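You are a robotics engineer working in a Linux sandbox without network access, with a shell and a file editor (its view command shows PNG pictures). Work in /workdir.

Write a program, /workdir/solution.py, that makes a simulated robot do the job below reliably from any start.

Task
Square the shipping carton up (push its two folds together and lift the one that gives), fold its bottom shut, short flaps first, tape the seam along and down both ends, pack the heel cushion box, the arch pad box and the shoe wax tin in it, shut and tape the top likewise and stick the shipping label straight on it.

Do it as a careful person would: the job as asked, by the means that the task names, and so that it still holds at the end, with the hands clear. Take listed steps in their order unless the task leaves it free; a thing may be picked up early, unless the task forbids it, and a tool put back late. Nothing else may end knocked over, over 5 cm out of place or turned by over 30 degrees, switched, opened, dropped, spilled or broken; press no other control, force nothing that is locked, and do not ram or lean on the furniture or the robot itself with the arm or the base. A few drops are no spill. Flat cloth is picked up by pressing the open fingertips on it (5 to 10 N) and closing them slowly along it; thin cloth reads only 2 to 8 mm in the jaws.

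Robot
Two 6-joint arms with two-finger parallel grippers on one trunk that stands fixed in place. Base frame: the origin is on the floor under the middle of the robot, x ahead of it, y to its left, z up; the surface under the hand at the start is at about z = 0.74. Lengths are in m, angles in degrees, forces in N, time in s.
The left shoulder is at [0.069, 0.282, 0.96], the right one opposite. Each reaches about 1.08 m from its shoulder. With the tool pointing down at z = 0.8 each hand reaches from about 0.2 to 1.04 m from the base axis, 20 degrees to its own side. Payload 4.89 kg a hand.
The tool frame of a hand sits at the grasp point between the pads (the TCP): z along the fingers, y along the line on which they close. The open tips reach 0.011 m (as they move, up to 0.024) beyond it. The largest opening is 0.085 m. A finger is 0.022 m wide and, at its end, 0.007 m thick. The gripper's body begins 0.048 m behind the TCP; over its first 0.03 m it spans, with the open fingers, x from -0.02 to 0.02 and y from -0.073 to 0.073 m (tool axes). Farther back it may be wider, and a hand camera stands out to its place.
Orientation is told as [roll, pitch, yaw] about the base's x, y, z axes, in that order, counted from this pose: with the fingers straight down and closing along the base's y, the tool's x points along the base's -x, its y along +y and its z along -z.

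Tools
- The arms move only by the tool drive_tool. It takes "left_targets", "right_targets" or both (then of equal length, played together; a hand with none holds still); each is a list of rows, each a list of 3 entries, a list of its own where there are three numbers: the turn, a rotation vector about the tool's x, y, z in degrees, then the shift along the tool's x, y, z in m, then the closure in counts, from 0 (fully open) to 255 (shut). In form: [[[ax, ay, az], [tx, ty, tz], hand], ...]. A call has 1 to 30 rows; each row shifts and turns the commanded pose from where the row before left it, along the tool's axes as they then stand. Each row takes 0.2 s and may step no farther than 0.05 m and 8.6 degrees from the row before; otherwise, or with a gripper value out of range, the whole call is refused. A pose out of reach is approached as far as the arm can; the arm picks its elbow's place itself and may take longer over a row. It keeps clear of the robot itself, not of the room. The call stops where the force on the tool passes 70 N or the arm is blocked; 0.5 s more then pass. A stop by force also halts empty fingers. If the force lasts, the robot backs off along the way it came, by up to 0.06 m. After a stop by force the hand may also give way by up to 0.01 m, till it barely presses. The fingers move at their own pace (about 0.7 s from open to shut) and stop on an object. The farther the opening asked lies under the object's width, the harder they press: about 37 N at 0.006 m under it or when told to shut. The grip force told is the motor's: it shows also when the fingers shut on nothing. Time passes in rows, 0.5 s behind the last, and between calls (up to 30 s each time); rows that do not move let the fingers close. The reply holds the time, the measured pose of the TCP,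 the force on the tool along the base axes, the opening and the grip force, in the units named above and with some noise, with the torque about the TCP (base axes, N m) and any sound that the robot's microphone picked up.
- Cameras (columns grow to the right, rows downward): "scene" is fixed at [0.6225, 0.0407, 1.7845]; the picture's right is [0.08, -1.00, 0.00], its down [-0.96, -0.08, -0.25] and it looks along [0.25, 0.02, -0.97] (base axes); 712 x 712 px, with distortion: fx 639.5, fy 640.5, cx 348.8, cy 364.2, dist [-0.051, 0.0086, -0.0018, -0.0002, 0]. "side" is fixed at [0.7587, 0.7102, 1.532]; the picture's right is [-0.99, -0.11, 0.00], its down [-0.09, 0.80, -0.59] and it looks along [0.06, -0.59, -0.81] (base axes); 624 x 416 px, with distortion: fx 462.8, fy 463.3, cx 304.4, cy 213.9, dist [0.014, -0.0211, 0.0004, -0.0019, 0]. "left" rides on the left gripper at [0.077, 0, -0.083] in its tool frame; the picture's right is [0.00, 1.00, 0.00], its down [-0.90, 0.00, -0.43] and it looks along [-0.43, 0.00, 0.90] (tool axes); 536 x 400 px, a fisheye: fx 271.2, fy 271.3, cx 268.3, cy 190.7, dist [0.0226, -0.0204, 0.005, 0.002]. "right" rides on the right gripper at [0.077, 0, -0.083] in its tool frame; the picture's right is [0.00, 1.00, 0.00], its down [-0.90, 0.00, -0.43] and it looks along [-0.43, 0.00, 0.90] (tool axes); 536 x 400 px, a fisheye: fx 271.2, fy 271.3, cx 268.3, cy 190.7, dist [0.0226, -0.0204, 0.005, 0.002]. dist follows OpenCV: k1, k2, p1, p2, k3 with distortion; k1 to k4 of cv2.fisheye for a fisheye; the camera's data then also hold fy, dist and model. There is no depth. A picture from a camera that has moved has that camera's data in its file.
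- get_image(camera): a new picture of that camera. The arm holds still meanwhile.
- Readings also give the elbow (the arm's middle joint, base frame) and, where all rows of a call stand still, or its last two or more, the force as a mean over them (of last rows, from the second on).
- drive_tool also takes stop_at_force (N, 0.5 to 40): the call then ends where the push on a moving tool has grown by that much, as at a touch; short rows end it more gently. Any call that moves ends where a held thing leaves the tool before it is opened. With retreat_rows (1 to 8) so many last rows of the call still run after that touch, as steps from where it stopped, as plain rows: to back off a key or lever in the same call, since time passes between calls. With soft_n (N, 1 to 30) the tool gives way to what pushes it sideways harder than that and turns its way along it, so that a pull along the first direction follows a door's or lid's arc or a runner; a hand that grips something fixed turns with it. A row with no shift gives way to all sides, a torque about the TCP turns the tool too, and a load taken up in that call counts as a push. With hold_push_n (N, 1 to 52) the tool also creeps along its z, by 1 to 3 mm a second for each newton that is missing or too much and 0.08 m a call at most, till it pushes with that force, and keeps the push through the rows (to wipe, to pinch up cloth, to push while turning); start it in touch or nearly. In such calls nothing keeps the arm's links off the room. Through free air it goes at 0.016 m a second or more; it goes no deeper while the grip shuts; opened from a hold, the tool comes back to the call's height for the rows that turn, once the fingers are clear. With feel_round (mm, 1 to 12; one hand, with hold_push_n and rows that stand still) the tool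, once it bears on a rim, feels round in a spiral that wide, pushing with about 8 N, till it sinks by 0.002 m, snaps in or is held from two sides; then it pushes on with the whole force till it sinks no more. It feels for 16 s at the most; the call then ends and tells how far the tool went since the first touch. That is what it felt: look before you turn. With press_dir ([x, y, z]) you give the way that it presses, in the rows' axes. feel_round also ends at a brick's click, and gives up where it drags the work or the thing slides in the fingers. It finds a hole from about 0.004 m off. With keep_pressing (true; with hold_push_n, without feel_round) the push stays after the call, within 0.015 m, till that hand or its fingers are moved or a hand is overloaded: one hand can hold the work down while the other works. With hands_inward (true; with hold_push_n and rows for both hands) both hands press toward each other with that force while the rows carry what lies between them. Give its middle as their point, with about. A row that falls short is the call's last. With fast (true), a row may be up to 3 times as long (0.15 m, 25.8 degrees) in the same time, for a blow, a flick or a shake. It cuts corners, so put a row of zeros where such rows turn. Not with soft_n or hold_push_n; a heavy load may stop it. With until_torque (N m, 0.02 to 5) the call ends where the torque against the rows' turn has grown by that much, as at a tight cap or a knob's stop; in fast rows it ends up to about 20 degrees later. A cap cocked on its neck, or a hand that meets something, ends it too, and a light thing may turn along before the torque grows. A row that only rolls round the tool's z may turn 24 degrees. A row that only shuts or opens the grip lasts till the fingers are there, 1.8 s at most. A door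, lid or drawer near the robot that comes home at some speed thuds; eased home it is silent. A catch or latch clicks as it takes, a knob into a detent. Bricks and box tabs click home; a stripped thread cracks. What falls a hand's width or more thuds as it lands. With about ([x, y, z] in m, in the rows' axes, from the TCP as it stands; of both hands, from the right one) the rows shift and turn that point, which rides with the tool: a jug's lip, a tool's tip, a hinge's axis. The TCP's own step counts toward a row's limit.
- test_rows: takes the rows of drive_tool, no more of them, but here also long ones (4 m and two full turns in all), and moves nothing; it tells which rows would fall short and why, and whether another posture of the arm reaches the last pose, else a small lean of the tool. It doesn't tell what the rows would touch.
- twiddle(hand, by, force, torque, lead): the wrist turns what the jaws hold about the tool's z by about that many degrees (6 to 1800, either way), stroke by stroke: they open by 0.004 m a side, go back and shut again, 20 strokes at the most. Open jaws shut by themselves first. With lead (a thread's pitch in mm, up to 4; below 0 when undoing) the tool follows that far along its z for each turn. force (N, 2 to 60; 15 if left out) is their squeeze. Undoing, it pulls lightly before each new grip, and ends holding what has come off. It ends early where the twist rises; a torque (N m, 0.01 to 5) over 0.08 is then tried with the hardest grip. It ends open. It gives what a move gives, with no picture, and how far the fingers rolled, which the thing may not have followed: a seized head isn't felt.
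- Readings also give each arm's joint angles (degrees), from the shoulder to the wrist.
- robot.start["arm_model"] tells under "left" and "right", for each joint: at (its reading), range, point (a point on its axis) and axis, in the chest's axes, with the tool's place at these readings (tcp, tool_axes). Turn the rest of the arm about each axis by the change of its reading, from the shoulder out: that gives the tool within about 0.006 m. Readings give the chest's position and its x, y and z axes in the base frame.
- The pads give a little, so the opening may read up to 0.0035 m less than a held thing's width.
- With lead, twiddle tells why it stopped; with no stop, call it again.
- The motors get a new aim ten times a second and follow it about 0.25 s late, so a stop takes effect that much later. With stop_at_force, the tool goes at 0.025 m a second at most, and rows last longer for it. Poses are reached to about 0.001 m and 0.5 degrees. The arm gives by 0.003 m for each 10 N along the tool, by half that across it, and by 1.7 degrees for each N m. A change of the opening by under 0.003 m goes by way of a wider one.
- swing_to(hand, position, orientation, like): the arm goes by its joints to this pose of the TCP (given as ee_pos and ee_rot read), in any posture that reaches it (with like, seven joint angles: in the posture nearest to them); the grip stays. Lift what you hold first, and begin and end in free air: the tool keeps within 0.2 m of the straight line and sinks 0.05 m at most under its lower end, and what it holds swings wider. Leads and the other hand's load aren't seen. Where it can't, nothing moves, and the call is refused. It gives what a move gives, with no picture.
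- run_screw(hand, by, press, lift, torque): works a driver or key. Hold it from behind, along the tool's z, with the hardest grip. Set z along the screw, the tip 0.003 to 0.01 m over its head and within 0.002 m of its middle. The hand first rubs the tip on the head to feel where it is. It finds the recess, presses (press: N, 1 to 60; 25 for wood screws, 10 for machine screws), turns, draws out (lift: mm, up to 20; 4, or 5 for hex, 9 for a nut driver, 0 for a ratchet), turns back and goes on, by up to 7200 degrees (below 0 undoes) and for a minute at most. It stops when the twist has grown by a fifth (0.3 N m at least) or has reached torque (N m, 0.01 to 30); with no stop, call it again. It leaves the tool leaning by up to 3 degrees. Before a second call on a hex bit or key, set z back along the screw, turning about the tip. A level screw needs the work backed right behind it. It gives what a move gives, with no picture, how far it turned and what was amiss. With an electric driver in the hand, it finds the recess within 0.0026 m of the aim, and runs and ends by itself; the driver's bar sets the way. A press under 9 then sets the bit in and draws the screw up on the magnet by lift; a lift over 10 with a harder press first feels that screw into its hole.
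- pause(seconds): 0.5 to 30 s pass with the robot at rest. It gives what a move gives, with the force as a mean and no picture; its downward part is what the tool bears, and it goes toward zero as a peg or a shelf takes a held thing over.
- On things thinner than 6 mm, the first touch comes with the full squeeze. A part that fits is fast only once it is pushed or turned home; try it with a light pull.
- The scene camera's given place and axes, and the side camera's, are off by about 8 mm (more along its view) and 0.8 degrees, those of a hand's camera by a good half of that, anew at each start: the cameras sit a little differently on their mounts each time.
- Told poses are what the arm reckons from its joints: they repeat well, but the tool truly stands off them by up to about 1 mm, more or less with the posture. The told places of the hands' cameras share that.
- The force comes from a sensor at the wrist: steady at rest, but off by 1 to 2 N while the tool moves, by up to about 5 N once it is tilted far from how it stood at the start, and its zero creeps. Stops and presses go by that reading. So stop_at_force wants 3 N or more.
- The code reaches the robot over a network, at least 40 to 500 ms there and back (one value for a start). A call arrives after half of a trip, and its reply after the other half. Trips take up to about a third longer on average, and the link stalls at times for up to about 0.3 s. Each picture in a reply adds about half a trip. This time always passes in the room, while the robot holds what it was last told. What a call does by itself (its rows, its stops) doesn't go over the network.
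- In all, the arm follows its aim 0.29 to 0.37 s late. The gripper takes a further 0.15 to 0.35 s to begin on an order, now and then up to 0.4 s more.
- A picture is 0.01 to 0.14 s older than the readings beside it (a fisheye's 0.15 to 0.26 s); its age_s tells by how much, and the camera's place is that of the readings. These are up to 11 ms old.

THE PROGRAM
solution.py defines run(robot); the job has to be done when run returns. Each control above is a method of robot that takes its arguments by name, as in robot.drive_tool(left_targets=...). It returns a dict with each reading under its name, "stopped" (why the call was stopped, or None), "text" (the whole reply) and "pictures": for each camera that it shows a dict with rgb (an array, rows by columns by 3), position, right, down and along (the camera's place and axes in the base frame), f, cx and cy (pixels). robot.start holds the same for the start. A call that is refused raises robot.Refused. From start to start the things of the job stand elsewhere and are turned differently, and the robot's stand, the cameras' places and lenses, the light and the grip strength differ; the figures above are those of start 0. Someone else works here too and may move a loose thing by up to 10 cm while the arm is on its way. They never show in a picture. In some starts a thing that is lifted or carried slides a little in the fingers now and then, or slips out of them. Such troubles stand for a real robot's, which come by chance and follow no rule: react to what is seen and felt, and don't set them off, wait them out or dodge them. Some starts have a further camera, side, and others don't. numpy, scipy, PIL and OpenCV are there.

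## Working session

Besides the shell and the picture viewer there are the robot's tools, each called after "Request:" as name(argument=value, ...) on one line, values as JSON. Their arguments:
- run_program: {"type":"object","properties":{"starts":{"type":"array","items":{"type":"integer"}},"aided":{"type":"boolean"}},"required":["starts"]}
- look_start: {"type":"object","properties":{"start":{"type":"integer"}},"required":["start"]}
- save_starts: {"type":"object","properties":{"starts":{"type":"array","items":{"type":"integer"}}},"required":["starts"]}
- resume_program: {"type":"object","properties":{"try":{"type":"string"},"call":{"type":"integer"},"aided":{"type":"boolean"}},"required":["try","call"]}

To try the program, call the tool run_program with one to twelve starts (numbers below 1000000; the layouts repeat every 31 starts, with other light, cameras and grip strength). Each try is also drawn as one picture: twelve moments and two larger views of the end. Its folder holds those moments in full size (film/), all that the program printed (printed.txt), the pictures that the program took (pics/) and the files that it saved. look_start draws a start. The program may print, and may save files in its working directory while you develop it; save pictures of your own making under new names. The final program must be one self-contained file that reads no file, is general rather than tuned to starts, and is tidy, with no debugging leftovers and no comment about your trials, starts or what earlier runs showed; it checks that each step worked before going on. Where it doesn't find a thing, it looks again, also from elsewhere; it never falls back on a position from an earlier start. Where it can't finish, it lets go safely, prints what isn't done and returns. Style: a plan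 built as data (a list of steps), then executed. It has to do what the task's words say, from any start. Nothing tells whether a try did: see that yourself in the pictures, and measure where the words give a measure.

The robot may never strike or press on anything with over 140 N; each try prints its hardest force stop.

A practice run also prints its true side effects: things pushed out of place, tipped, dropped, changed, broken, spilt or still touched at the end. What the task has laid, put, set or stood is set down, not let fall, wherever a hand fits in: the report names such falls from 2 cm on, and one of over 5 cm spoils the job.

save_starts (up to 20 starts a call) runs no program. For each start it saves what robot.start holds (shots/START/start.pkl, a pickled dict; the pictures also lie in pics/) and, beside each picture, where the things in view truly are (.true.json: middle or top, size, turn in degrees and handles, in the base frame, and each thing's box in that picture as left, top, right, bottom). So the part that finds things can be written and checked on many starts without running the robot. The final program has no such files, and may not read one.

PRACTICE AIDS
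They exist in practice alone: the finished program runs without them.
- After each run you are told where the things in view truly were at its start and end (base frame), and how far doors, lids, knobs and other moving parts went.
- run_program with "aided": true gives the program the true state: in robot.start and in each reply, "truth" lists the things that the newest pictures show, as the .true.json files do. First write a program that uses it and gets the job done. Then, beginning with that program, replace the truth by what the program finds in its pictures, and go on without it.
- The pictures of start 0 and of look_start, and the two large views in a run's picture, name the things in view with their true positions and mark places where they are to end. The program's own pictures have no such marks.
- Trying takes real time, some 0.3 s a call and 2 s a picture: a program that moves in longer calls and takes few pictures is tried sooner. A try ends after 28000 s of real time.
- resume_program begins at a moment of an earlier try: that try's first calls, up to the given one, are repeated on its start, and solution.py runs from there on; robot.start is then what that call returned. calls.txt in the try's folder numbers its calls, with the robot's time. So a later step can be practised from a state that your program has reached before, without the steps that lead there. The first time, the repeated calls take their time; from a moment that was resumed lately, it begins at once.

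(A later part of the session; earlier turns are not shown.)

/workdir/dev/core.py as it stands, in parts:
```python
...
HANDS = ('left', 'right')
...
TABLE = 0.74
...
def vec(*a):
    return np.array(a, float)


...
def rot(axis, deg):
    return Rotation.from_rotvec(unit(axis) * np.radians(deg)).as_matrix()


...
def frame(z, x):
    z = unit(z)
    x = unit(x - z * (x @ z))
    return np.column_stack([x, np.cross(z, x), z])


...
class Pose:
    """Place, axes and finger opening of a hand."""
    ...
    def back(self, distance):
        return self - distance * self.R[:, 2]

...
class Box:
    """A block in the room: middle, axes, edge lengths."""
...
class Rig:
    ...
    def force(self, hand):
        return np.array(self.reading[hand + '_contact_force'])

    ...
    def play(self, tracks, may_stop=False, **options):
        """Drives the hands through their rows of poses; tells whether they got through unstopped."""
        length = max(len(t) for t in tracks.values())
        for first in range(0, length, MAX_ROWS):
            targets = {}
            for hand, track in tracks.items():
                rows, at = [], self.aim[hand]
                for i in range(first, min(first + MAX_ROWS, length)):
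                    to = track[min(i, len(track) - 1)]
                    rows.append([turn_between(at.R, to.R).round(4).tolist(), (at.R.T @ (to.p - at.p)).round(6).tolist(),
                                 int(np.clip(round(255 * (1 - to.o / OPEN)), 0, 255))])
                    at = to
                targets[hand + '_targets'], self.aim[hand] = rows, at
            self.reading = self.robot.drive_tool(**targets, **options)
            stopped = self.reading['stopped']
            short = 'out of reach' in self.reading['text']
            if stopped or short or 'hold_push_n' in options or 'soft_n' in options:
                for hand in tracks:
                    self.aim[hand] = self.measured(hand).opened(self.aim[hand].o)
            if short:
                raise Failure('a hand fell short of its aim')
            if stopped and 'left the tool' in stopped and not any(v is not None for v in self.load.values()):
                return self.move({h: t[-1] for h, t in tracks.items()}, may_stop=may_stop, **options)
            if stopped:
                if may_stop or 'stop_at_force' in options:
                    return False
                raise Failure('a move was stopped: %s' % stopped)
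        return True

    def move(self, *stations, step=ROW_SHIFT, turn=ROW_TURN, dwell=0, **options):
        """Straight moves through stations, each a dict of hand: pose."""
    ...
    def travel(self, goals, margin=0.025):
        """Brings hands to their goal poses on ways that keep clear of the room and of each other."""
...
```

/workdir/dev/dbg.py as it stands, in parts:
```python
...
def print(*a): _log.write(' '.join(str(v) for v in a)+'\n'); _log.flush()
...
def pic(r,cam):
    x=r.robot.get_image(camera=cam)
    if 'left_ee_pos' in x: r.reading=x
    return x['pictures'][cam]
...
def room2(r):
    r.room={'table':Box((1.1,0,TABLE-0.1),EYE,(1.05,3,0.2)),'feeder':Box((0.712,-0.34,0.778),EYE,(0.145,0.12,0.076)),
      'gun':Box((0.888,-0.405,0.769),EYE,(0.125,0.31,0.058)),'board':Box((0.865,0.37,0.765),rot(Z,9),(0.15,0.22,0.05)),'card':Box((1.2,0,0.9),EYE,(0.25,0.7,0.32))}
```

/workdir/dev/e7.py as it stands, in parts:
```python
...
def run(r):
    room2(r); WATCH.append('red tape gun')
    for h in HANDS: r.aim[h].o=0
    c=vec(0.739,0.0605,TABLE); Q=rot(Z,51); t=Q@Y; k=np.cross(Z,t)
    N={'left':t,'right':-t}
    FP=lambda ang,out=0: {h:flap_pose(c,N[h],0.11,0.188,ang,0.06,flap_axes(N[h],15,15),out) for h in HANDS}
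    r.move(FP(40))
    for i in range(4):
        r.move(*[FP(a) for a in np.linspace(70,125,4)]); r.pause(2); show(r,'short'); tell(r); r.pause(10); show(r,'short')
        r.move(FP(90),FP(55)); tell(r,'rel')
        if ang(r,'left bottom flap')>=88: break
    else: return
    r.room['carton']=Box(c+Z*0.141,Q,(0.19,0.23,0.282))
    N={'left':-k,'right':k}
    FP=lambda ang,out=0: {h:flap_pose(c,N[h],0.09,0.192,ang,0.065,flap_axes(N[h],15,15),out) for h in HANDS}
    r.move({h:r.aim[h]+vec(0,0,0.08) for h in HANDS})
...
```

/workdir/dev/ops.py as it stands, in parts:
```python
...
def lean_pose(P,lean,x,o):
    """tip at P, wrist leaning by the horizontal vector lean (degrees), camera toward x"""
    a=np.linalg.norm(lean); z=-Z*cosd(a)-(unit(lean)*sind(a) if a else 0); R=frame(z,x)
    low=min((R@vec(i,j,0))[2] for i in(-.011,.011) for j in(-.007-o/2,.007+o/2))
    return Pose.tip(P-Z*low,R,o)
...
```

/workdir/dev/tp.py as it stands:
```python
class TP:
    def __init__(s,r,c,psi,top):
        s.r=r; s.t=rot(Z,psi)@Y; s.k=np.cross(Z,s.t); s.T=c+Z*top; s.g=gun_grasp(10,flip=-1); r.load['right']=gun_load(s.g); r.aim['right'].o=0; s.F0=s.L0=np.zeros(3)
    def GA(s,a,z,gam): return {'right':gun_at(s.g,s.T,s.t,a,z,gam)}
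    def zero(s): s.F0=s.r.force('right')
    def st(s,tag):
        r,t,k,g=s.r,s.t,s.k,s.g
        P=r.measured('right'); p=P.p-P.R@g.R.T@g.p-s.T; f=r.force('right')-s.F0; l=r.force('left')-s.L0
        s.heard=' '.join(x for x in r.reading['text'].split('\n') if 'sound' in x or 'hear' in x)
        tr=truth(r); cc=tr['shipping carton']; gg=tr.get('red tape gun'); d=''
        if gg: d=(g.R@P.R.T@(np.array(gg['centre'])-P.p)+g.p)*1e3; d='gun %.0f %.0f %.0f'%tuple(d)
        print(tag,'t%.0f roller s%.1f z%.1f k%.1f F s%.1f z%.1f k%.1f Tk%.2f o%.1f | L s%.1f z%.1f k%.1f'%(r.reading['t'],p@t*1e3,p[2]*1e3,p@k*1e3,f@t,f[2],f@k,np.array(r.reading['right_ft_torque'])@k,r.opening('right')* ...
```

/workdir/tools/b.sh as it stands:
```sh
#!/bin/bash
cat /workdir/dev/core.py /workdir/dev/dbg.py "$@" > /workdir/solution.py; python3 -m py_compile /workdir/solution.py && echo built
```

View /workdir/v/a.png

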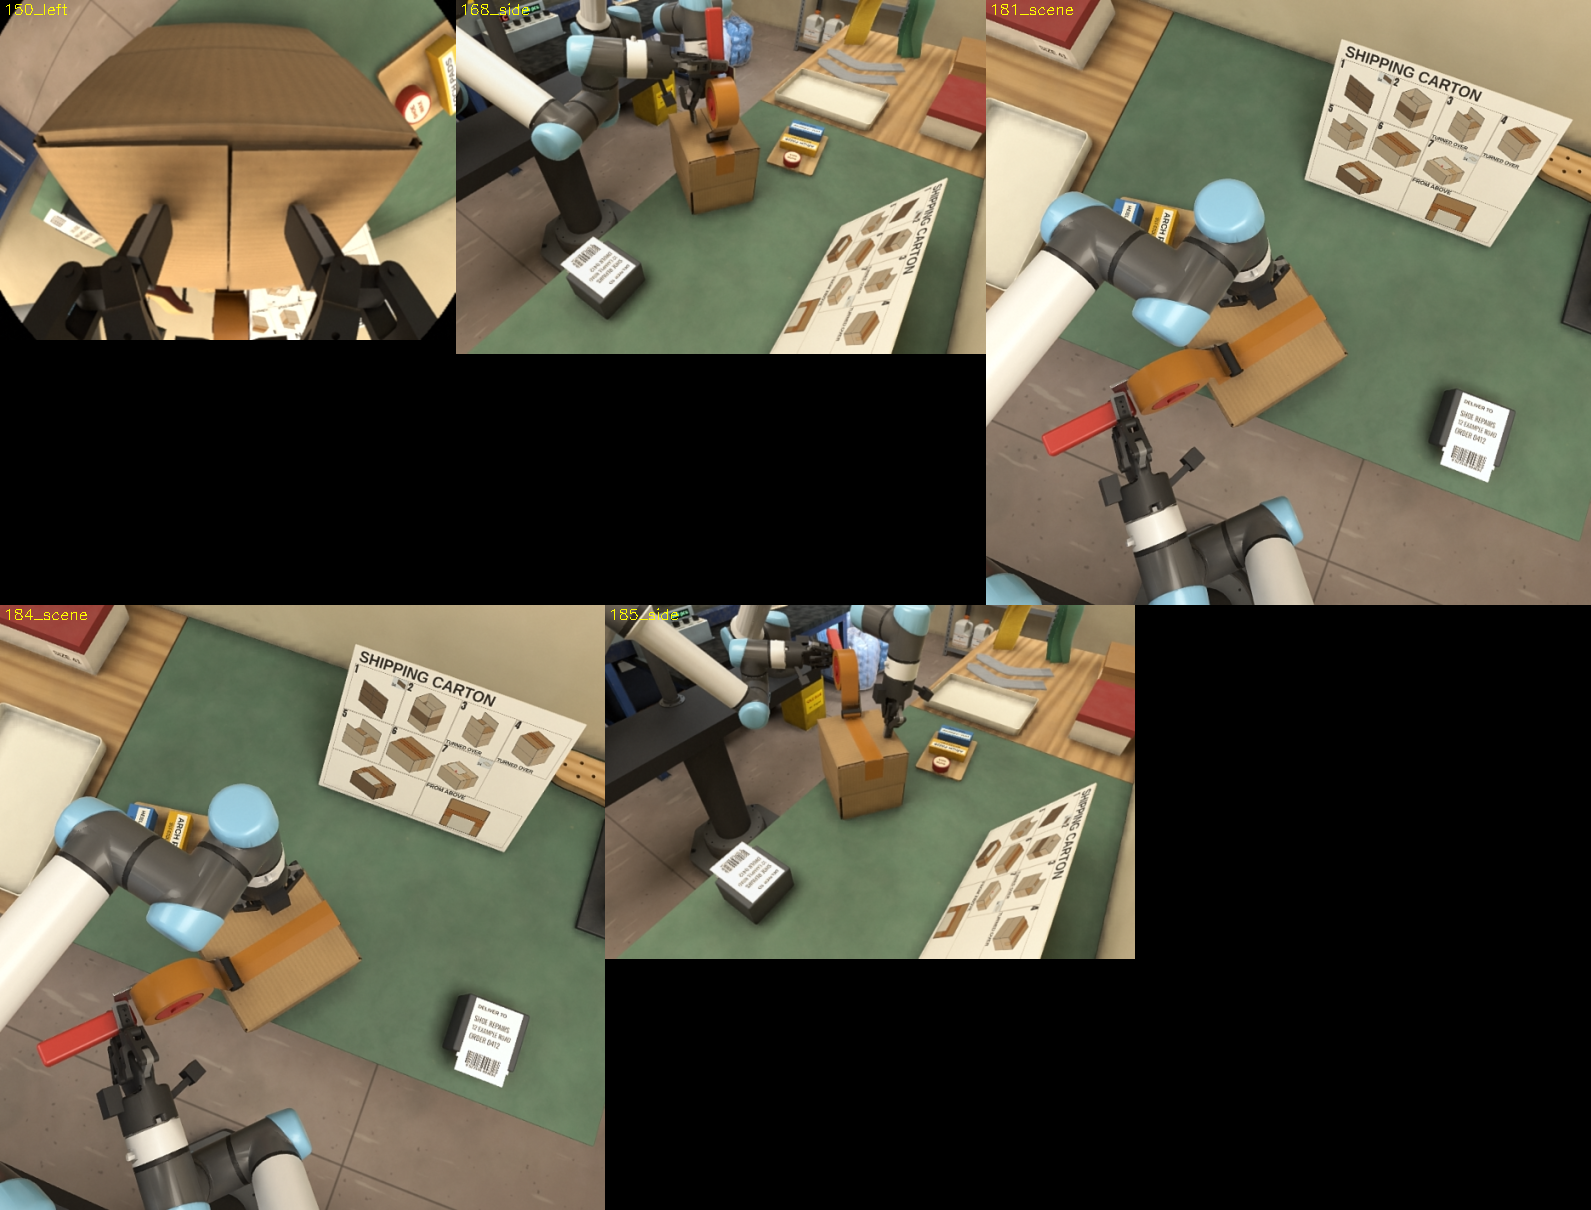

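```bash
cd /workdir; python3 - <<'E'
s=open('dev/core.py').read()
s=s.replace("""                for hand in tracks:
                    self.aim[hand] = self.measured""","""                for hand in HANDS if stopped else tracks:
                    self.aim[hand] = self.measured""")
open('dev/core.py','w').write(s)
E
cat > dev/e8.py <<'E'
@guarded
def run(r):
    room2(r); del r.room['gun']
    p=TP(r,vec(0.739,0.0602,TABLE),51,0.195); GA,st,t,k,T=p.GA,p.st,p.t,p.k,p.T; r.aim['left'].o=0.065
    Tk=lambda: np.array(r.reading['right_ft_torque'])@k
    r.move({'left':r.aim['left']-Z*0.005},GA(-0.135,-0.055,100),dwell=2); st('L'); p.zero(); T0=Tk(); s=-0.122
    for i in range(4):
        r.move(GA(s,-0.055,100),step=0.006,dwell=2); st('press'); f=(Tk()-T0)/0.175
        if f>5.3: break
        s+=min(0.006,(6.3-f)*0.0012)
    s0=s-f*0.0012; print('wall',s0)
    r.move(GA(s0+0.005,-0.04,100),GA(s0+0.005,-0.004,100),GA(s0+0.003,0.006,97),GA(s0+0.005,0.013,93),GA(s0+0.013,0.0145,88),step=0.008,dwell=1); st('corner')
    r.move(GA(s0+0.018,0.011,85),step=0.008,dwell=1); st('top')
    for s,gam in((-0.05,80),(-0.02,75)):
        r.move(GA(s,0.010,gam),step=0.012,dwell=1); st('top')
    r.room['carton']=Box(T-Z*0.098,rot(Z,51),(0.19,0.23,0.196))
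    H=lambda z: lean_pose(T-k*0.065+t*0.0+Z*z,-k*8,-k,0.0)
    r.move({'left':r.aim['left'].back(0.04)+t*0.02}); st('off')
    r.travel({'left':lean_pose(T-k*0.17+t*0.12+Z*0.1,-k*8,-k,0.0)})
    for s,gam in((0.03,55),(0.08,34)):
        r.move(GA(s,0.006,gam),step=0.012,dwell=1); st('top')
    r.travel({'left':H(0.03)},margin=0.012); r.move({'left':H(-0.006)},step=0.01,dwell=2); st('h2')
    e=s0+0.249
    r.move(GA(e-0.016,0.006,32),GA(e-0.008,0.006,30),step=0.012,dwell=1); st('edge')
    r.move(GA(e-0.002,0.003,30),GA(e+0.001,-0.004,30),step=0.005,dwell=1); st('corner')
    r.move(GA(e-0.002,-0.012,30),step=0.005,dwell=1); st('corner')
    for z in(-0.03,-0.05):
        r.move(GA(e-0.002,z,30),step=0.008,dwell=1); st('down')
    pic(r,'scene')
    for gam in(38,46,52,58,64,70):
        r.move(GA(e-0.001,-0.05,gam),turn=4,dwell=1); st('cut%d'%gam)
        if p.heard.replace('rip','').strip('heard:, ') or np.linalg.norm(r.force('right')-p.F0)>14: break
    r.move(GA(e+0.03,-0.05,gam),step=0.008,dwell=1); st('away'); pic(r,'scene'); pic(r,'side')
    r.travel({'left':Pose(T+t*0.2-k*0.2+Z*0.0,frame(-t*0.5+k*0.7-Z*0.8,Z),0.085)}); pic(r,'left')
E
sed "s/s0=s-f\*0.0012/s0=-0.123/; s/for i in range(4)/for i in range(1)/" dev/e8.py > /tmp/e8.py; tools/b.sh dev/ops.py dev/tp.py /tmp/e8.py; python3 tools/dry.py /tmp/s.json | grep "arms\|FAIL\|calls\|Error\|limit"; tools/b.sh dev/ops.py dev/tp.py dev/e8.py
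```

```text
built
calls 26 sim 54 cpu 0.5
built
```

```bash
cd /workdir && ls && cat dev/core.py
```

```text
__pycache__
dev
pics
runs
shots
solution.py
start0
tools
v
import numpy as np
import cv2
from scipy.optimize import least_squares
from scipy.spatial.transform import Rotation

X, Y, Z = np.eye(3)
EYE = np.eye(3)
HANDS = ('left', 'right')
SIDE = {'left': 1, 'right': -1}
TABLE = 0.74
OPEN = 0.085


class Failure(Exception):
    """A step did not work."""


# ---------------------------------------------------------------- geometry

def vec(*a):
    return np.array(a, float)


def unit(v):
    return np.asarray(v, float) / np.linalg.norm(v)


def cosd(a):
    return np.cos(np.radians(a))


def sind(a):
    return np.sin(np.radians(a))


def wrap(a, period=360):
    return (a + period / 2) % period - period / 2


def rot(axis, deg):
    return Rotation.from_rotvec(unit(axis) * np.radians(deg)).as_matrix()


def turn_between(a, b):
    """Rotation vector (degrees, in a's axes) that takes a to b."""
    return np.degrees(Rotation.from_matrix(a.T @ b).as_rotvec())


def frame(z, x):
    z = unit(z)
    x = unit(x - z * (x @ z))
    return np.column_stack([x, np.cross(z, x), z])


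DOWN = np.diag([-1., 1., -1.])


def tip_length(opening):
    """How far the fingertips reach beyond the grasp point."""
    return 0.024 - 0.057 * (1 - np.sqrt(1 - ((opening / 2 - 0.005) / 0.057) ** 2))


class Pose:
    """Place, axes and finger opening of a hand."""

    def __init__(self, p, R, o):
        self.p, self.R, self.o = np.asarray(p, float), R, o

    @staticmethod
    def tip(point, R, o=0.0):
        return Pose(point - R[:, 2] * tip_length(o), R, o)

    def __add__(self, shift):
        return Pose(self.p + shift, self.R, self.o)

    def __sub__(self, shift):
        return self + -shift

    def opened(self, o):
        return Pose(self.p, self.R, o)

    def back(self, distance):
        return self - distance * self.R[:, 2]

    def placed(self, origin, Q):
        return Pose(origin + Q @ self.p, Q @ self.R, self.o)


# -------------------------------------------------------------- kinematics

SHOULDER = vec(0.06, -0.42, 0.96)
UPPER, FORE, OFFSET, WRIST, TOOL = 0.425, 0.392, 0.134, 0.1, 0.242
LOW = vec(-100, -80, 13, -50, 14, -171)
HIGH = vec(100, 105, 155, 268, 166, 171)


def mirror(hand):
    return vec(1, -SIDE[hand] * 1., 1)


def joints(hand, pose):
    """Joint angles for a pose, None if out of reach."""
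    m = mirror(hand)
    x, z = pose.R[:, 0] * m, pose.R[:, 2] * m
    d = pose.p * m - TOOL * z - SHOULDER
    q1 = np.arctan2(d[1], d[0]) - np.arcsin(min(1, OFFSET / np.hypot(d[0], d[1])))
    a, n = vec(np.cos(q1), np.sin(q1), 0), vec(-np.sin(q1), np.cos(q1), 0)
    q5 = np.arccos(np.clip(z @ n, -1, 1))
    e = np.cross(z, n) / (np.sin(q5) + 1e-9)
    u, v = (d - WRIST * e) @ a, d[2] - WRIST * e[2]
    q3 = np.arccos(np.clip((u * u + v * v - UPPER ** 2 - FORE ** 2) / (2 * UPPER * FORE), -1, 1))
    q2 = np.arctan2(u, v) - np.arctan2(FORE * np.sin(q3), UPPER + FORE * np.cos(q3))
    q4 = (np.degrees(q2 + q3 - np.arctan2(e @ a, e[2])) + 166) % 360 - 76
    q6 = np.arctan2(np.cross(x, e) @ z, -e @ x)
    q = np.degrees([q1, q2, q3, np.radians(q4), q5, q6])
    return q


def slack(q):
    """Degrees by which the joints stay inside their working range."""
    return min((q - LOW).min(), (HIGH - q).min())


def chain(hand, q):
    """Tool place, tool axes and the arm's links (ends and radius) at these joint angles."""
    q1, q2, q3, q4, q5, q6 = np.radians(q)
    a, n = vec(np.cos(q1), np.sin(q1), 0), vec(-np.sin(q1), np.cos(q1), 0)
    elbow = SHOULDER + UPPER * (np.sin(q2) * a + np.cos(q2) * Z)
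    w1 = elbow + FORE * (np.sin(q2 + q3) * a + np.cos(q2 + q3) * Z)
    phi = q2 + q3 - q4 + np.pi / 2
    e, f = np.sin(phi) * a + np.cos(phi) * Z, np.cos(phi) * a - np.sin(phi) * Z
    w = w1 + OFFSET * n + WRIST * e
    z = np.cos(q5) * n + np.sin(q5) * f
    x = -e * np.cos(q6) + (np.cos(q5) * f - np.sin(q5) * n) * -np.sin(q6)
    m = mirror(hand)
    ends = np.array([(SHOULDER + 0.138 * n, elbow + 0.138 * n), (elbow + 0.138 * n, elbow - 0.02 * n),
                     (elbow + 0.007 * n, w1 + 0.007 * n), (w1 - 0.02 * n, w1 + OFFSET * n),
                     (w1 + OFFSET * n - 0.02 * e, w), (w - 0.02 * z, w + 0.11 * z)]) * m
    x, z = x * m, z * m
    return w * m + TOOL * z, np.column_stack([x, np.cross(z, x), z]), ends


LINK_BALLS = [(i, t, r) for i, (count, r) in enumerate(
    ((9, .06), (4, .06), (11, .046), (5, .046), (4, .044), (5, .042))) for t in np.linspace(0, 1, count)]
LINK_INDEX, LINK_SHARE, LINK_RADIUS = (np.array(c) for c in zip(*LINK_BALLS))


def balls_along(a, b, r, spacing=1.0):
    a, b = np.array(a, float), np.array(b, float)
    count = int(np.linalg.norm(b - a) / max(r * spacing, 0.008)) + 2
    return np.c_[np.linspace(a, b, count), np.full(count, r)]


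def hand_balls(o, known={}):
    """The gripper and its camera as balls (x, y, z, radius) in the tool frame."""
    o = round(o, 3)
    if o not in known:
        t, k = tip_length(o), o / OPEN
        parts = [((0, 0, -0.14), (0, 0, -0.105), 0.0385), ((0, -0.02, -0.082), (0, 0.02, -0.082), 0.02),
                 ((0.084, 0, -0.098), (0.084, 0, -0.098), 0.024), ((0.03, 0, -0.125), (0.08, 0, -0.115), 0.012)]
        for s in (-1, 1):
            for x in (-0.007, 0.007):
                knee = (x, s * (o / 2 + 0.0257), t - 0.051)
                parts += [((x, s * (o / 2 + 0.0035), t - 0.004), (x, s * (o / 2 + 0.0035), t - 0.036), 0.004),
                          ((x, s * (o / 2 + 0.007), t - 0.035), knee, 0.006),
                          (knee, (x, s * (0.0552 + 0.007 * k), -0.0635 - 0.024 * k ** 1.5), 0.007),
                          ((2 * x, s * (o / 2 + 0.0077), t - 0.0445), (2 * x, s * 0.0132, -0.0775), 0.006)]
        known[o] = np.vstack([balls_along(*part, spacing=1.5) for part in parts])
    return known[o]


def arm_balls(hand, q, o, load=None):
    p, R, ends = chain(hand, q)
    links = ends[LINK_INDEX, 0] + (ends[LINK_INDEX, 1] - ends[LINK_INDEX, 0]) * LINK_SHARE[:, None]
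    tool = hand_balls(o) if load is None else np.vstack([hand_balls(o), load])
    return np.vstack([np.c_[links, LINK_RADIUS], np.c_[p + tool[:, :3] @ R.T, tool[:, 3]]])


def ball_gap(a, b):
    square = (a[:, :3] ** 2).sum(1)[:, None] + (b[:, :3] ** 2).sum(1) - 2 * a[:, :3] @ b[:, :3].T
    return (np.sqrt(np.maximum(square, 0)) - a[:, 3:] - b[:, 3]).min()


class Box:
    """A block in the room: middle, axes, edge lengths."""

    def __init__(self, c, R, size):
        self.c, self.R, self.size = np.array(c, float), R, np.array(size, float)

    def gap(self, balls):
        d = np.abs((balls[:, :3] - self.c) @ self.R) - self.size / 2
        return (np.linalg.norm(np.maximum(d, 0), axis=1) + np.minimum(d.max(1), 0) - balls[:, 3]).min()


# ------------------------------------------------------------------ motion

ROW_SHIFT, ROW_TURN, MAX_ROWS = 0.048, 8.4, 30
JOINT_WEIGHT = vec(1.6, 1.6, 1.2, 1, 1, 0.8)


def line(a, b, step=ROW_SHIFT, turn=ROW_TURN, count=None):
    """Poses from a (left out) to b."""
    spin = turn_between(a.R, b.R)
    count = count or row_count(a, b, step, turn)
    return [Pose(a.p + (b.p - a.p) * f, a.R @ Rotation.from_rotvec(np.radians(spin * f)).as_matrix(), b.o)
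            for f in np.arange(1, count + 1) / count]


def row_count(a, b, step=ROW_SHIFT, turn=ROW_TURN):
    need = max(np.linalg.norm(b.p - a.p) / step, np.linalg.norm(turn_between(a.R, b.R)) / turn)
    return max(1, int(np.ceil(need - 1e-6)))


class Rig:
    """The two arms, with a model of what stands around them."""

    def __init__(self, robot):
        self.robot = robot
        self.reading = robot.start
        self.room = {}
        self.load = dict.fromkeys(HANDS)
        self.aim = {h: self.measured(h) for h in HANDS}
        self.random = np.random.default_rng(1)

    def measured(self, hand):
        angles = Rotation.from_euler('xyz', self.reading[hand + '_ee_rot'], degrees=True)
        return Pose(self.reading[hand + '_ee_pos'], angles.as_matrix() @ DOWN, self.opening(hand))

    def opening(self, hand):
        return float(np.clip(self.reading[hand + '_opening'], 0, OPEN))

    def force(self, hand):
        return np.array(self.reading[hand + '_contact_force'])

    def pause(self, seconds=0.5):
        self.reading = self.robot.pause(seconds=seconds)

    def play(self, tracks, may_stop=False, **options):
        """Drives the hands through their rows of poses; tells whether they got through unstopped."""
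        length = max(len(t) for t in tracks.values())
        for first in range(0, length, MAX_ROWS):
            targets = {}
            for hand, track in tracks.items():
                rows, at = [], self.aim[hand]
                for i in range(first, min(first + MAX_ROWS, length)):
                    to = track[min(i, len(track) - 1)]
                    rows.append([turn_between(at.R, to.R).round(4).tolist(), (at.R.T @ (to.p - at.p)).round(6).tolist(),
                                 int(np.clip(round(255 * (1 - to.o / OPEN)), 0, 255))])
                    at = to
                targets[hand + '_targets'], self.aim[hand] = rows, at
            self.reading = self.robot.drive_tool(**targets, **options)
            stopped = self.reading['stopped']
            short = 'out of reach' in self.reading['text']
            if stopped or short or 'hold_push_n' in options or 'soft_n' in options:
                for hand in HANDS if stopped else tracks:
                    self.aim[hand] = self.measured(hand).opened(self.aim[hand].o)
            if short:
                raise Failure('a hand fell short of its aim')
            if stopped and 'left the tool' in stopped and not any(v is not None for v in self.load.values()):
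                return self.move({h: t[-1] for h, t in tracks.items()}, may_stop=may_stop, **options)
            if stopped:
                if may_stop or 'stop_at_force' in options:
                    return False
                raise Failure('a move was stopped: %s' % stopped)
        return True

    def move(self, *stations, step=ROW_SHIFT, turn=ROW_TURN, dwell=0, **options):
        """Straight moves through stations, each a dict of hand: pose."""
        hands = [h for h in HANDS if any(h in s for s in stations)]
        tracks = {h: [self.aim[h]] for h in hands}
        for station in stations:
            pairs = {h: (tracks[h][-1], station.get(h, tracks[h][-1])) for h in hands}
            count = max(row_count(a, b, step, turn) for a, b in pairs.values())
            for h, (a, b) in pairs.items():
                tracks[h] += line(a, b, count=count)
        return self.play({h: t[1:] + t[-1:] * dwell for h, t in tracks.items()}, **options)

    def grip(self, **openings):
        return self.move({h: self.aim[h].opened(o) for h, o in openings.items()}, may_stop=True)

    def body(self, hand, pose=None):
        pose = pose or self.aim[hand]
        return arm_balls(hand, joints(hand, pose), pose.o, self.load[hand])

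    def room_gap(self, balls, ignore=()):
        return min(box.gap(balls) for name, box in self.room.items() if name not in ignore)

    def travel(self, goals, margin=0.025):
        """Brings hands to their goal poses on ways that keep clear of the room and of each other."""
        for hand, goal in goals.items():
            if slack(joints(hand, goal)) < -6:
                raise Failure('a pose is out of reach for the %s hand' % hand)
        for order in (list(goals), list(goals)[::-1]):
            where, tracks = dict(self.aim), {}
            for hand in order:
                other = HANDS[hand == 'left']
                way = self.find_way(hand, where[hand], goals[hand], self.body(other, where[other]), margin)
                if way is None:
                    break
                tracks[hand], where[hand] = way, goals[hand]
            else:
                return self.play(self.interleave(tracks, margin))
        raise Failure('no clear way for the arms')

    def interleave(self, tracks, margin):
        """Lets the second hand start as early as it can without meeting the first."""
        if len(tracks) < 2:
            return tracks
        (a, first), (b, second) = tracks.items()
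        balls_a, balls_b = [self.body(a, p) for p in first], [self.body(b, p) for p in second]
        least = min(margin, ball_gap(balls_a[-1], balls_b[-1]), ball_gap(self.body(a), self.body(b))) - 0.003
        for wait in range(0, len(first), 3):
            if all(ball_gap(balls_a[min(i + wait, len(first) - 1)], balls_b[min(i, len(second) - 1)]) > least
                   for i in range(max(len(second), len(first) - wait))):
                break
        else:
            wait = len(first)
        return {a: first, b: [self.aim[b]] * wait + second}

    def find_way(self, hand, start, goal, other, margin):
        """Rows of poses from start to goal, found in joint space; None if there is no way."""
        def gaps(q, o):
            balls = arm_balls(hand, q, o, self.load[hand])
            return np.array([ball_gap(balls, other)] + [box.gap(balls) for box in self.room.values()])

        def clear(q):
            ease = min(np.abs(q - q0).max(), np.abs(q - q1).max()) * 0.002
            return all((gaps(q, o) >= np.minimum(margin, least + ease)).all() for o in openings)

        def free(a, b):
            count = int(np.abs((b - a) * JOINT_WEIGHT).max() / 2.5) + 2
            shares = np.linspace(0, 1, count)[1:]
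            return all(clear(a + (b - a) * f) for f in np.r_[shares[2::4], np.delete(shares, np.s_[2::4])])

        def length(path):
            return sum(np.linalg.norm((b - a) * JOINT_WEIGHT) for a, b in zip(path, path[1:]))

        def escapes(pose):
            shifts = [Z * 0.04, Z * 0.1, Z * 0.2, Z * 0.3, -0.07 * pose.R[:, 2], -0.14 * pose.R[:, 2] + 0.05 * Z,
                      vec(-0.1, 0, 0.12), vec(-0.15, 0.1 * SIDE[hand], 0.22), vec(0, 0.1 * SIDE[hand], 0.1)]
            found = [joints(hand, pose + s) for s in shifts]
            return [joints(hand, pose)] + [q for q in found if slack(q) > 0]

        q0, q1 = joints(hand, start), joints(hand, goal)
        openings = {start.o, goal.o} if self.load[hand] is None else {self.opening(hand)}
        least = np.min([gaps(q, o) for q in (q0, q1) for o in openings], axis=0) - 0.003
        if least[0] < -0.003:
            return None
        outs = [q for q in escapes(start) if free(q0, q)]
        ins = [q for q in escapes(goal) if free(q, q1)]
        paths = sorted(([q0, a, b, q1] for a in outs for b in ins), key=length)
        path = next((p for p in paths if free(p[1], p[2])), None)
        for _ in range(400 if path is None and outs and ins else 0):
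            a, b = outs[self.random.integers(len(outs))], ins[self.random.integers(len(ins))]
            middle = (a + b) / 2 + self.random.normal(0, 1, 6) * vec(15, 15, 18, 25, 25, 30)
            if slack(middle) > 0 and clear(middle) and free(a, middle) and free(middle, b):
                path = [q0, a, middle, b, q1]
                break
        if path is None:
            return None
        rows, last = [], start
        fine = [a + (b - a) * f for a, b in zip(path, path[1:])
                for f in np.linspace(0, 1, int(np.abs((b - a) * JOINT_WEIGHT).max() / 0.7) + 2)[1:]]
        poses = [Pose(*chain(hand, q)[:2], goal.o) for q in fine[:-1]] + [goal]
        corners = [np.abs(q[None] - np.array(path[1:-1])).max(1).min() < 1e-9 for q in fine]
        for pose, following, corner in zip(poses, poses[1:], corners):
            if row_count(last, following) > 1 or (corner and row_count(last, pose, 0.01, 2) > 1):
                rows.append(pose)
                last = pose
        return rows + line(last, goal)
```

```bash
cd /workdir && cat dev/dbg.py dev/ops.py dev/tp.py dev/e8.py; cat tools/b.sh tools/last.sh tools/dry.py tools/state.py
```

```text
# ---- development helpers
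_log=open('log.txt','w')
def print(*a): _log.write(' '.join(str(v) for v in a)+'\n'); _log.flush()
np.set_printoptions(precision=4,suppress=True,linewidth=200)
def show(r,tag='',hs=HANDS):
    l=r.reading; out='%s t=%.1f'%(tag,l['t'])
    for h in hs: out+=' |%s %s F%s o%.1f'%(h[0],' '.join('%.1f'%(v*1000) for v in l[h+'_ee_pos']),' '.join('%.1f'%v for v in l[h+'_contact_force']),l[h+'_opening']*1000)
    if l.get('stopped'): out+=' STOP '+str(l['stopped'])[:110]
    for ln in l['text'].split('\n'):
        if 'sound' in ln or 'hear' in ln: out+=' '+ln
    print(out)
def truth(r):
    if not r.reading.get('truth') and r.reading['text']=='': return {'shipping carton':{'centre':[0.681,-0.011,0.881],'yaw':-39,'tilt':0}}
    T=r.reading.get('truth') or []
    return {t['name']:t for t in T}
WATCH=['shipping carton']
def tell(r,tag=''):
    o=[]
    for n,t in truth(r).items():
        m=n.replace('shipping ','').replace('carton ','')
        if 'now' in t and abs(t['now'])<0.6: pass
        elif 'now' in t: o.append('%s=%.0f'%(''.join(w[0] for w in m.split()),t['now']))
        elif n in WATCH: o.append('%s%s y%s t%s'%(m,t['centre'],t.get('yaw'),t.get('tilt')))
    print('  T',tag,' '.join(sorted(o)))
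def pic(r,cam):
    x=r.robot.get_image(camera=cam)
    if 'left_ee_pos' in x: r.reading=x
    return x['pictures'][cam]
def guarded(f):
    def run(robot):
        r=Rig(robot)
        try: f(r)
        except Failure as e:
            print('FAIL',e); show(r); print([l for l in r.reading['text'].split('\n') if 'reach' in l]); tell(r); pic(r,'side')
    return run
def room2(r):
    r.room={'table':Box((1.1,0,TABLE-0.1),EYE,(1.05,3,0.2)),'feeder':Box((0.712,-0.34,0.778),EYE,(0.145,0.12,0.076)),
      'gun':Box((0.888,-0.405,0.769),EYE,(0.125,0.31,0.058)),'board':Box((0.865,0.37,0.765),rot(Z,9),(0.15,0.22,0.05)),'card':Box((1.2,0,0.9),EYE,(0.25,0.7,0.32))}

def squeeze_pose(hand,out,kap=45,pitch=45,o=0.05):
    s=SIDE[hand]; R=frame(vec(cosd(pitch),0,-sind(pitch))*cosd(kap)-s*Y*sind(kap),s*Y)
    return Pose.tip(s*Y*(0.1135+out)+R[:,0]*0.011,R,o)
def squeeze(c,Q,out,**k): return {h:squeeze_pose(h,out,**k).placed(c,Q) for h in HANDS}
def flap_pose(c,n,half,top,ang,r,R,out=0.0,along=0,o=0.0):
    u=Z*cosd(ang)-n*sind(ang); m=n*cosd(ang)+Z*sind(ang)
    P=c+n*half+Z*top+u*r+m*(0.0035+out)+along
    corners=np.array([R@vec(x,y,0) for x in(-.011,.011) for y in(-.007-o/2,.007+o/2)])
    return Pose.tip(P-m*(corners@m).min(),R,o)

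ROLLER=0.011
def gun_grasp(beta=10,u=-0.185,o=0.0,flip=1):
    """hand pose in the gun frame (u,w,k)"""
    return Pose(vec(u,0.035,0.0),frame(vec(sind(beta),0,-cosd(beta)),-X*flip),o)
GUN_BALLS=np.vstack([balls_along((0,0,-0.016),(0,0,0.016),0.011),balls_along((-0.16,0.035,0),(-0.28,0.035,0),0.016),balls_along((-0.025,0.02,-0.012),(-0.06,0.04,-0.012),0.016),balls_along((-0.025,0.02,0.012),(-0.06,0.04,0.012),0.016)]+
   [np.array([[-0.101+0.04*cosd(a),0.058+0.04*sind(a),k,0.014] for a in range(0,360,30) for k in(-0.017,0.017)]+[[-0.101,0.058,0,0.033]])])
def gun_load(g): return np.c_[(GUN_BALLS[:,:3]-g.p)@g.R,GUN_BALLS[:,3]]
def gun_axes(t,gam):
    u=-(cosd(gam)*t+sind(gam)*Z); k=np.cross(Z,t); return np.column_stack([u,np.cross(k,u),k])
def gun_at(g,top,t,s,z,gam,side=0): return g.placed(top+t*s+Z*z+np.cross(Z,t)*side,gun_axes(t,gam))
def lean_pose(P,lean,x,o):
    """tip at P, wrist leaning by the horizontal vector lean (degrees), camera toward x"""
    a=np.linalg.norm(lean); z=-Z*cosd(a)-(unit(lean)*sind(a) if a else 0); R=frame(z,x)
    low=min((R@vec(i,j,0))[2] for i in(-.011,.011) for j in(-.007-o/2,.007+o/2))
    return Pose.tip(P-Z*low,R,o)
def flap_axes(n,tilt=22,lean=15): return rot(Y,-lean)@frame(-Z*cosd(tilt)-n*sind(tilt),n)
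def rest(r):
    return {h:Pose(vec(0.55,0.33*SIDE[h],1.1),DOWN,r.aim[h].o) for h in HANDS}
class TP:
    def __init__(s,r,c,psi,top):
        s.r=r; s.t=rot(Z,psi)@Y; s.k=np.cross(Z,s.t); s.T=c+Z*top; s.g=gun_grasp(10,flip=-1); r.load['right']=gun_load(s.g); r.aim['right'].o=0; s.F0=s.L0=np.zeros(3)
    def GA(s,a,z,gam): return {'right':gun_at(s.g,s.T,s.t,a,z,gam)}
    def zero(s): s.F0=s.r.force('right')
    def st(s,tag):
        r,t,k,g=s.r,s.t,s.k,s.g
        P=r.measured('right'); p=P.p-P.R@g.R.T@g.p-s.T; f=r.force('right')-s.F0; l=r.force('left')-s.L0
        s.heard=' '.join(x for x in r.reading['text'].split('\n') if 'sound' in x or 'hear' in x)
        tr=truth(r); cc=tr['shipping carton']; gg=tr.get('red tape gun'); d=''
        if gg: d=(g.R@P.R.T@(np.array(gg['centre'])-P.p)+g.p)*1e3; d='gun %.0f %.0f %.0f'%tuple(d)
        print(tag,'t%.0f roller s%.1f z%.1f k%.1f F s%.1f z%.1f k%.1f Tk%.2f o%.1f | L s%.1f z%.1f k%.1f'%(r.reading['t'],p@t*1e3,p[2]*1e3,p@k*1e3,f@t,f[2],f@k,np.array(r.reading['right_ft_torque'])@k,r.opening('right')*1e3,l@t,l[2],l@k),(r.reading['stopped'] or '')[:20],s.heard,'|',d,cc['centre'],cc['yaw'],cc['tilt'],[round(v['now']) for n,v in tr.items() if 'now' in v and ('front bottom' in n or 'back bottom' in n)]); return p
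@guarded
def run(r):
    room2(r); del r.room['gun']
    p=TP(r,vec(0.739,0.0602,TABLE),51,0.195); GA,st,t,k,T=p.GA,p.st,p.t,p.k,p.T; r.aim['left'].o=0.065
    Tk=lambda: np.array(r.reading['right_ft_torque'])@k
    r.move({'left':r.aim['left']-Z*0.005},GA(-0.135,-0.055,100),dwell=2); st('L'); p.zero(); T0=Tk(); s=-0.122
    for i in range(4):
        r.move(GA(s,-0.055,100),step=0.006,dwell=2); st('press'); f=(Tk()-T0)/0.175
        if f>5.3: break
        s+=min(0.006,(6.3-f)*0.0012)
    s0=s-f*0.0012; print('wall',s0)
    r.move(GA(s0+0.005,-0.04,100),GA(s0+0.005,-0.004,100),GA(s0+0.003,0.006,97),GA(s0+0.005,0.013,93),GA(s0+0.013,0.0145,88),step=0.008,dwell=1); st('corner')
    r.move(GA(s0+0.018,0.011,85),step=0.008,dwell=1); st('top')
    for s,gam in((-0.05,80),(-0.02,75)):
        r.move(GA(s,0.010,gam),step=0.012,dwell=1); st('top')
    r.room['carton']=Box(T-Z*0.098,rot(Z,51),(0.19,0.23,0.196))
    H=lambda z: lean_pose(T-k*0.065+t*0.0+Z*z,-k*8,-k,0.0)
    r.move({'left':r.aim['left'].back(0.04)+t*0.02}); st('off')
    r.travel({'left':lean_pose(T-k*0.17+t*0.12+Z*0.1,-k*8,-k,0.0)})
    for s,gam in((0.03,55),(0.08,34)):
        r.move(GA(s,0.006,gam),step=0.012,dwell=1); st('top')
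    r.travel({'left':H(0.03)},margin=0.012); r.move({'left':H(-0.006)},step=0.01,dwell=2); st('h2')
    e=s0+0.249
    r.move(GA(e-0.016,0.006,32),GA(e-0.008,0.006,30),step=0.012,dwell=1); st('edge')
    r.move(GA(e-0.002,0.003,30),GA(e+0.001,-0.004,30),step=0.005,dwell=1); st('corner')
    r.move(GA(e-0.002,-0.012,30),step=0.005,dwell=1); st('corner')
    for z in(-0.03,-0.05):
        r.move(GA(e-0.002,z,30),step=0.008,dwell=1); st('down')
    pic(r,'scene')
    for gam in(38,46,52,58,64,70):
        r.move(GA(e-0.001,-0.05,gam),turn=4,dwell=1); st('cut%d'%gam)
        if p.heard.replace('rip','').strip('heard:, ') or np.linalg.norm(r.force('right')-p.F0)>14: break
    r.move(GA(e+0.03,-0.05,gam),step=0.008,dwell=1); st('away'); pic(r,'scene'); pic(r,'side')
    r.travel({'left':Pose(T+t*0.2-k*0.2+Z*0.0,frame(-t*0.5+k*0.7-Z*0.8,Z),0.085)}); pic(r,'left')
#!/bin/bash
cat /workdir/dev/core.py /workdir/dev/dbg.py "$@" > /workdir/solution.py; python3 -m py_compile /workdir/solution.py && echo built
#!/bin/bash
# last.sh cols scale [pattern]
d=$(ls -d /workdir/runs/*/ | tail -1); echo $d; cat $d/log.txt | cut -c1-260; tail -5 $d/printed.txt | cut -c1-200
python3 /workdir/tools/grid.py a ${1:-3} ${2:-0.8} $(ls $d/pics/*${3}*.png | grep -v /000_)
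# dry.py left_pos left_rot left_open right_pos right_rot right_open | or state file
import sys,os,json,time,pickle
src=open('/workdir/solution.py').read(); os.chdir('/tmp')
ns={}; exec(compile(src,'solution.py','exec'),ns)
import builtins; ns['print']=builtins.print; globals().update({k:v for k,v in ns.items() if k not in('print','__builtins__','run')})
class Fake:
    class Refused(Exception): pass
    def __init__(s,st):
        s.t=0; s.n=0; s.P={h:Pose(st[h+'_ee_pos'],Rotation.from_euler('xyz',st[h+'_ee_rot'],degrees=True).as_matrix()@DOWN,st[h+'_opening']) for h in HANDS}; s.start=s.rd(); s.rig=None
    def rd(s):
        d={'t':s.t,'stopped':None,'text':'','truth':[],'pictures':{c:None for c in('side','scene','left','right')}}
        for h in HANDS:
            d[h+'_ee_pos']=s.P[h].p.tolist(); d[h+'_ee_rot']=Rotation.from_matrix(s.P[h].R@DOWN).as_euler('xyz',degrees=True).tolist(); d[h+'_opening']=s.P[h].o; d[h+'_contact_force']=[0,0,0]; d[h+'_ft_torque']=[0,0,0]; d[h+'_grip_force']=0; d[h+'_joint angles']=[]
        return d
    def pause(s,seconds): s.t+=seconds; return s.rd()
    def get_image(s,camera): return s.rd()
    def drive_tool(s,left_targets=None,right_targets=None,**kw):
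        T={h:t for h,t in zip(HANDS,(left_targets,right_targets)) if t}; s.n+=1; n=len(next(iter(T.values()))); worst={}
        f=sys._getframe()
        while f and 'self' not in f.f_locals or not hasattr(f.f_locals.get('self'),'room'): f=f.f_back
        rig=f.f_locals['self']
        while f.f_back and f.f_code.co_name in('play','move','travel','grip'): f=f.f_back
        for i in range(n):
            for h,t in T.items():
                a,d,g=t[i]; P=s.P[h]; k=3 if kw.get('fast') else 1
                assert np.linalg.norm(d)<=0.05*k and np.linalg.norm(a)<=8.6*k,(a,d)
                q0=joints(h,P); s.P[h]=P=Pose(P.p+P.R@d,P.R@Rotation.from_rotvec(np.radians(a)).as_matrix(),OPEN*(1-g/255)); q=joints(h,P)
                if slack(q)<0: worst[h+' limit']=np.round(q)
                if np.abs(q-q0).max()>30*k: worst[h+' jump']=np.round(q-q0)
            B={h:rig.body(h,s.P[h]) for h in HANDS}
            G={'arms':ball_gap(*B.values())}; G.update({h[0]+'-'+k:b.gap(B[h]) for h in T for k,b in rig.room.items()})
            for k,v in G.items():
                if v<0.012: worst[k]=round(float(min(v,worst.get(k,1))),4)
        s.t+=0.2*n+0.8
        if worst: print('   !! call',s.n,f.f_code.co_name,'line',f.f_lineno,worst)
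        return s.rd()
if __name__=='__main__':
    a=sys.argv[1]
    st=pickle.load(open(a,'rb')) if a.endswith('.pkl') else json.load(open(a))
    t=time.process_time(); F=Fake(st); ns['run'](F); print('calls',F.n,'sim',round(F.t),'cpu',round(time.process_time()-t,1))
import json
def save(P):
    d={}
    for h in HANDS: d.update({h+'_ee_pos':P[h].p.tolist(),h+'_ee_rot':Rotation.from_matrix(P[h].R@DOWN).as_euler('xyz',degrees=True).tolist(),h+'_opening':P[h].o})
    json.dump(d,open('/tmp/s.json','w'))
```

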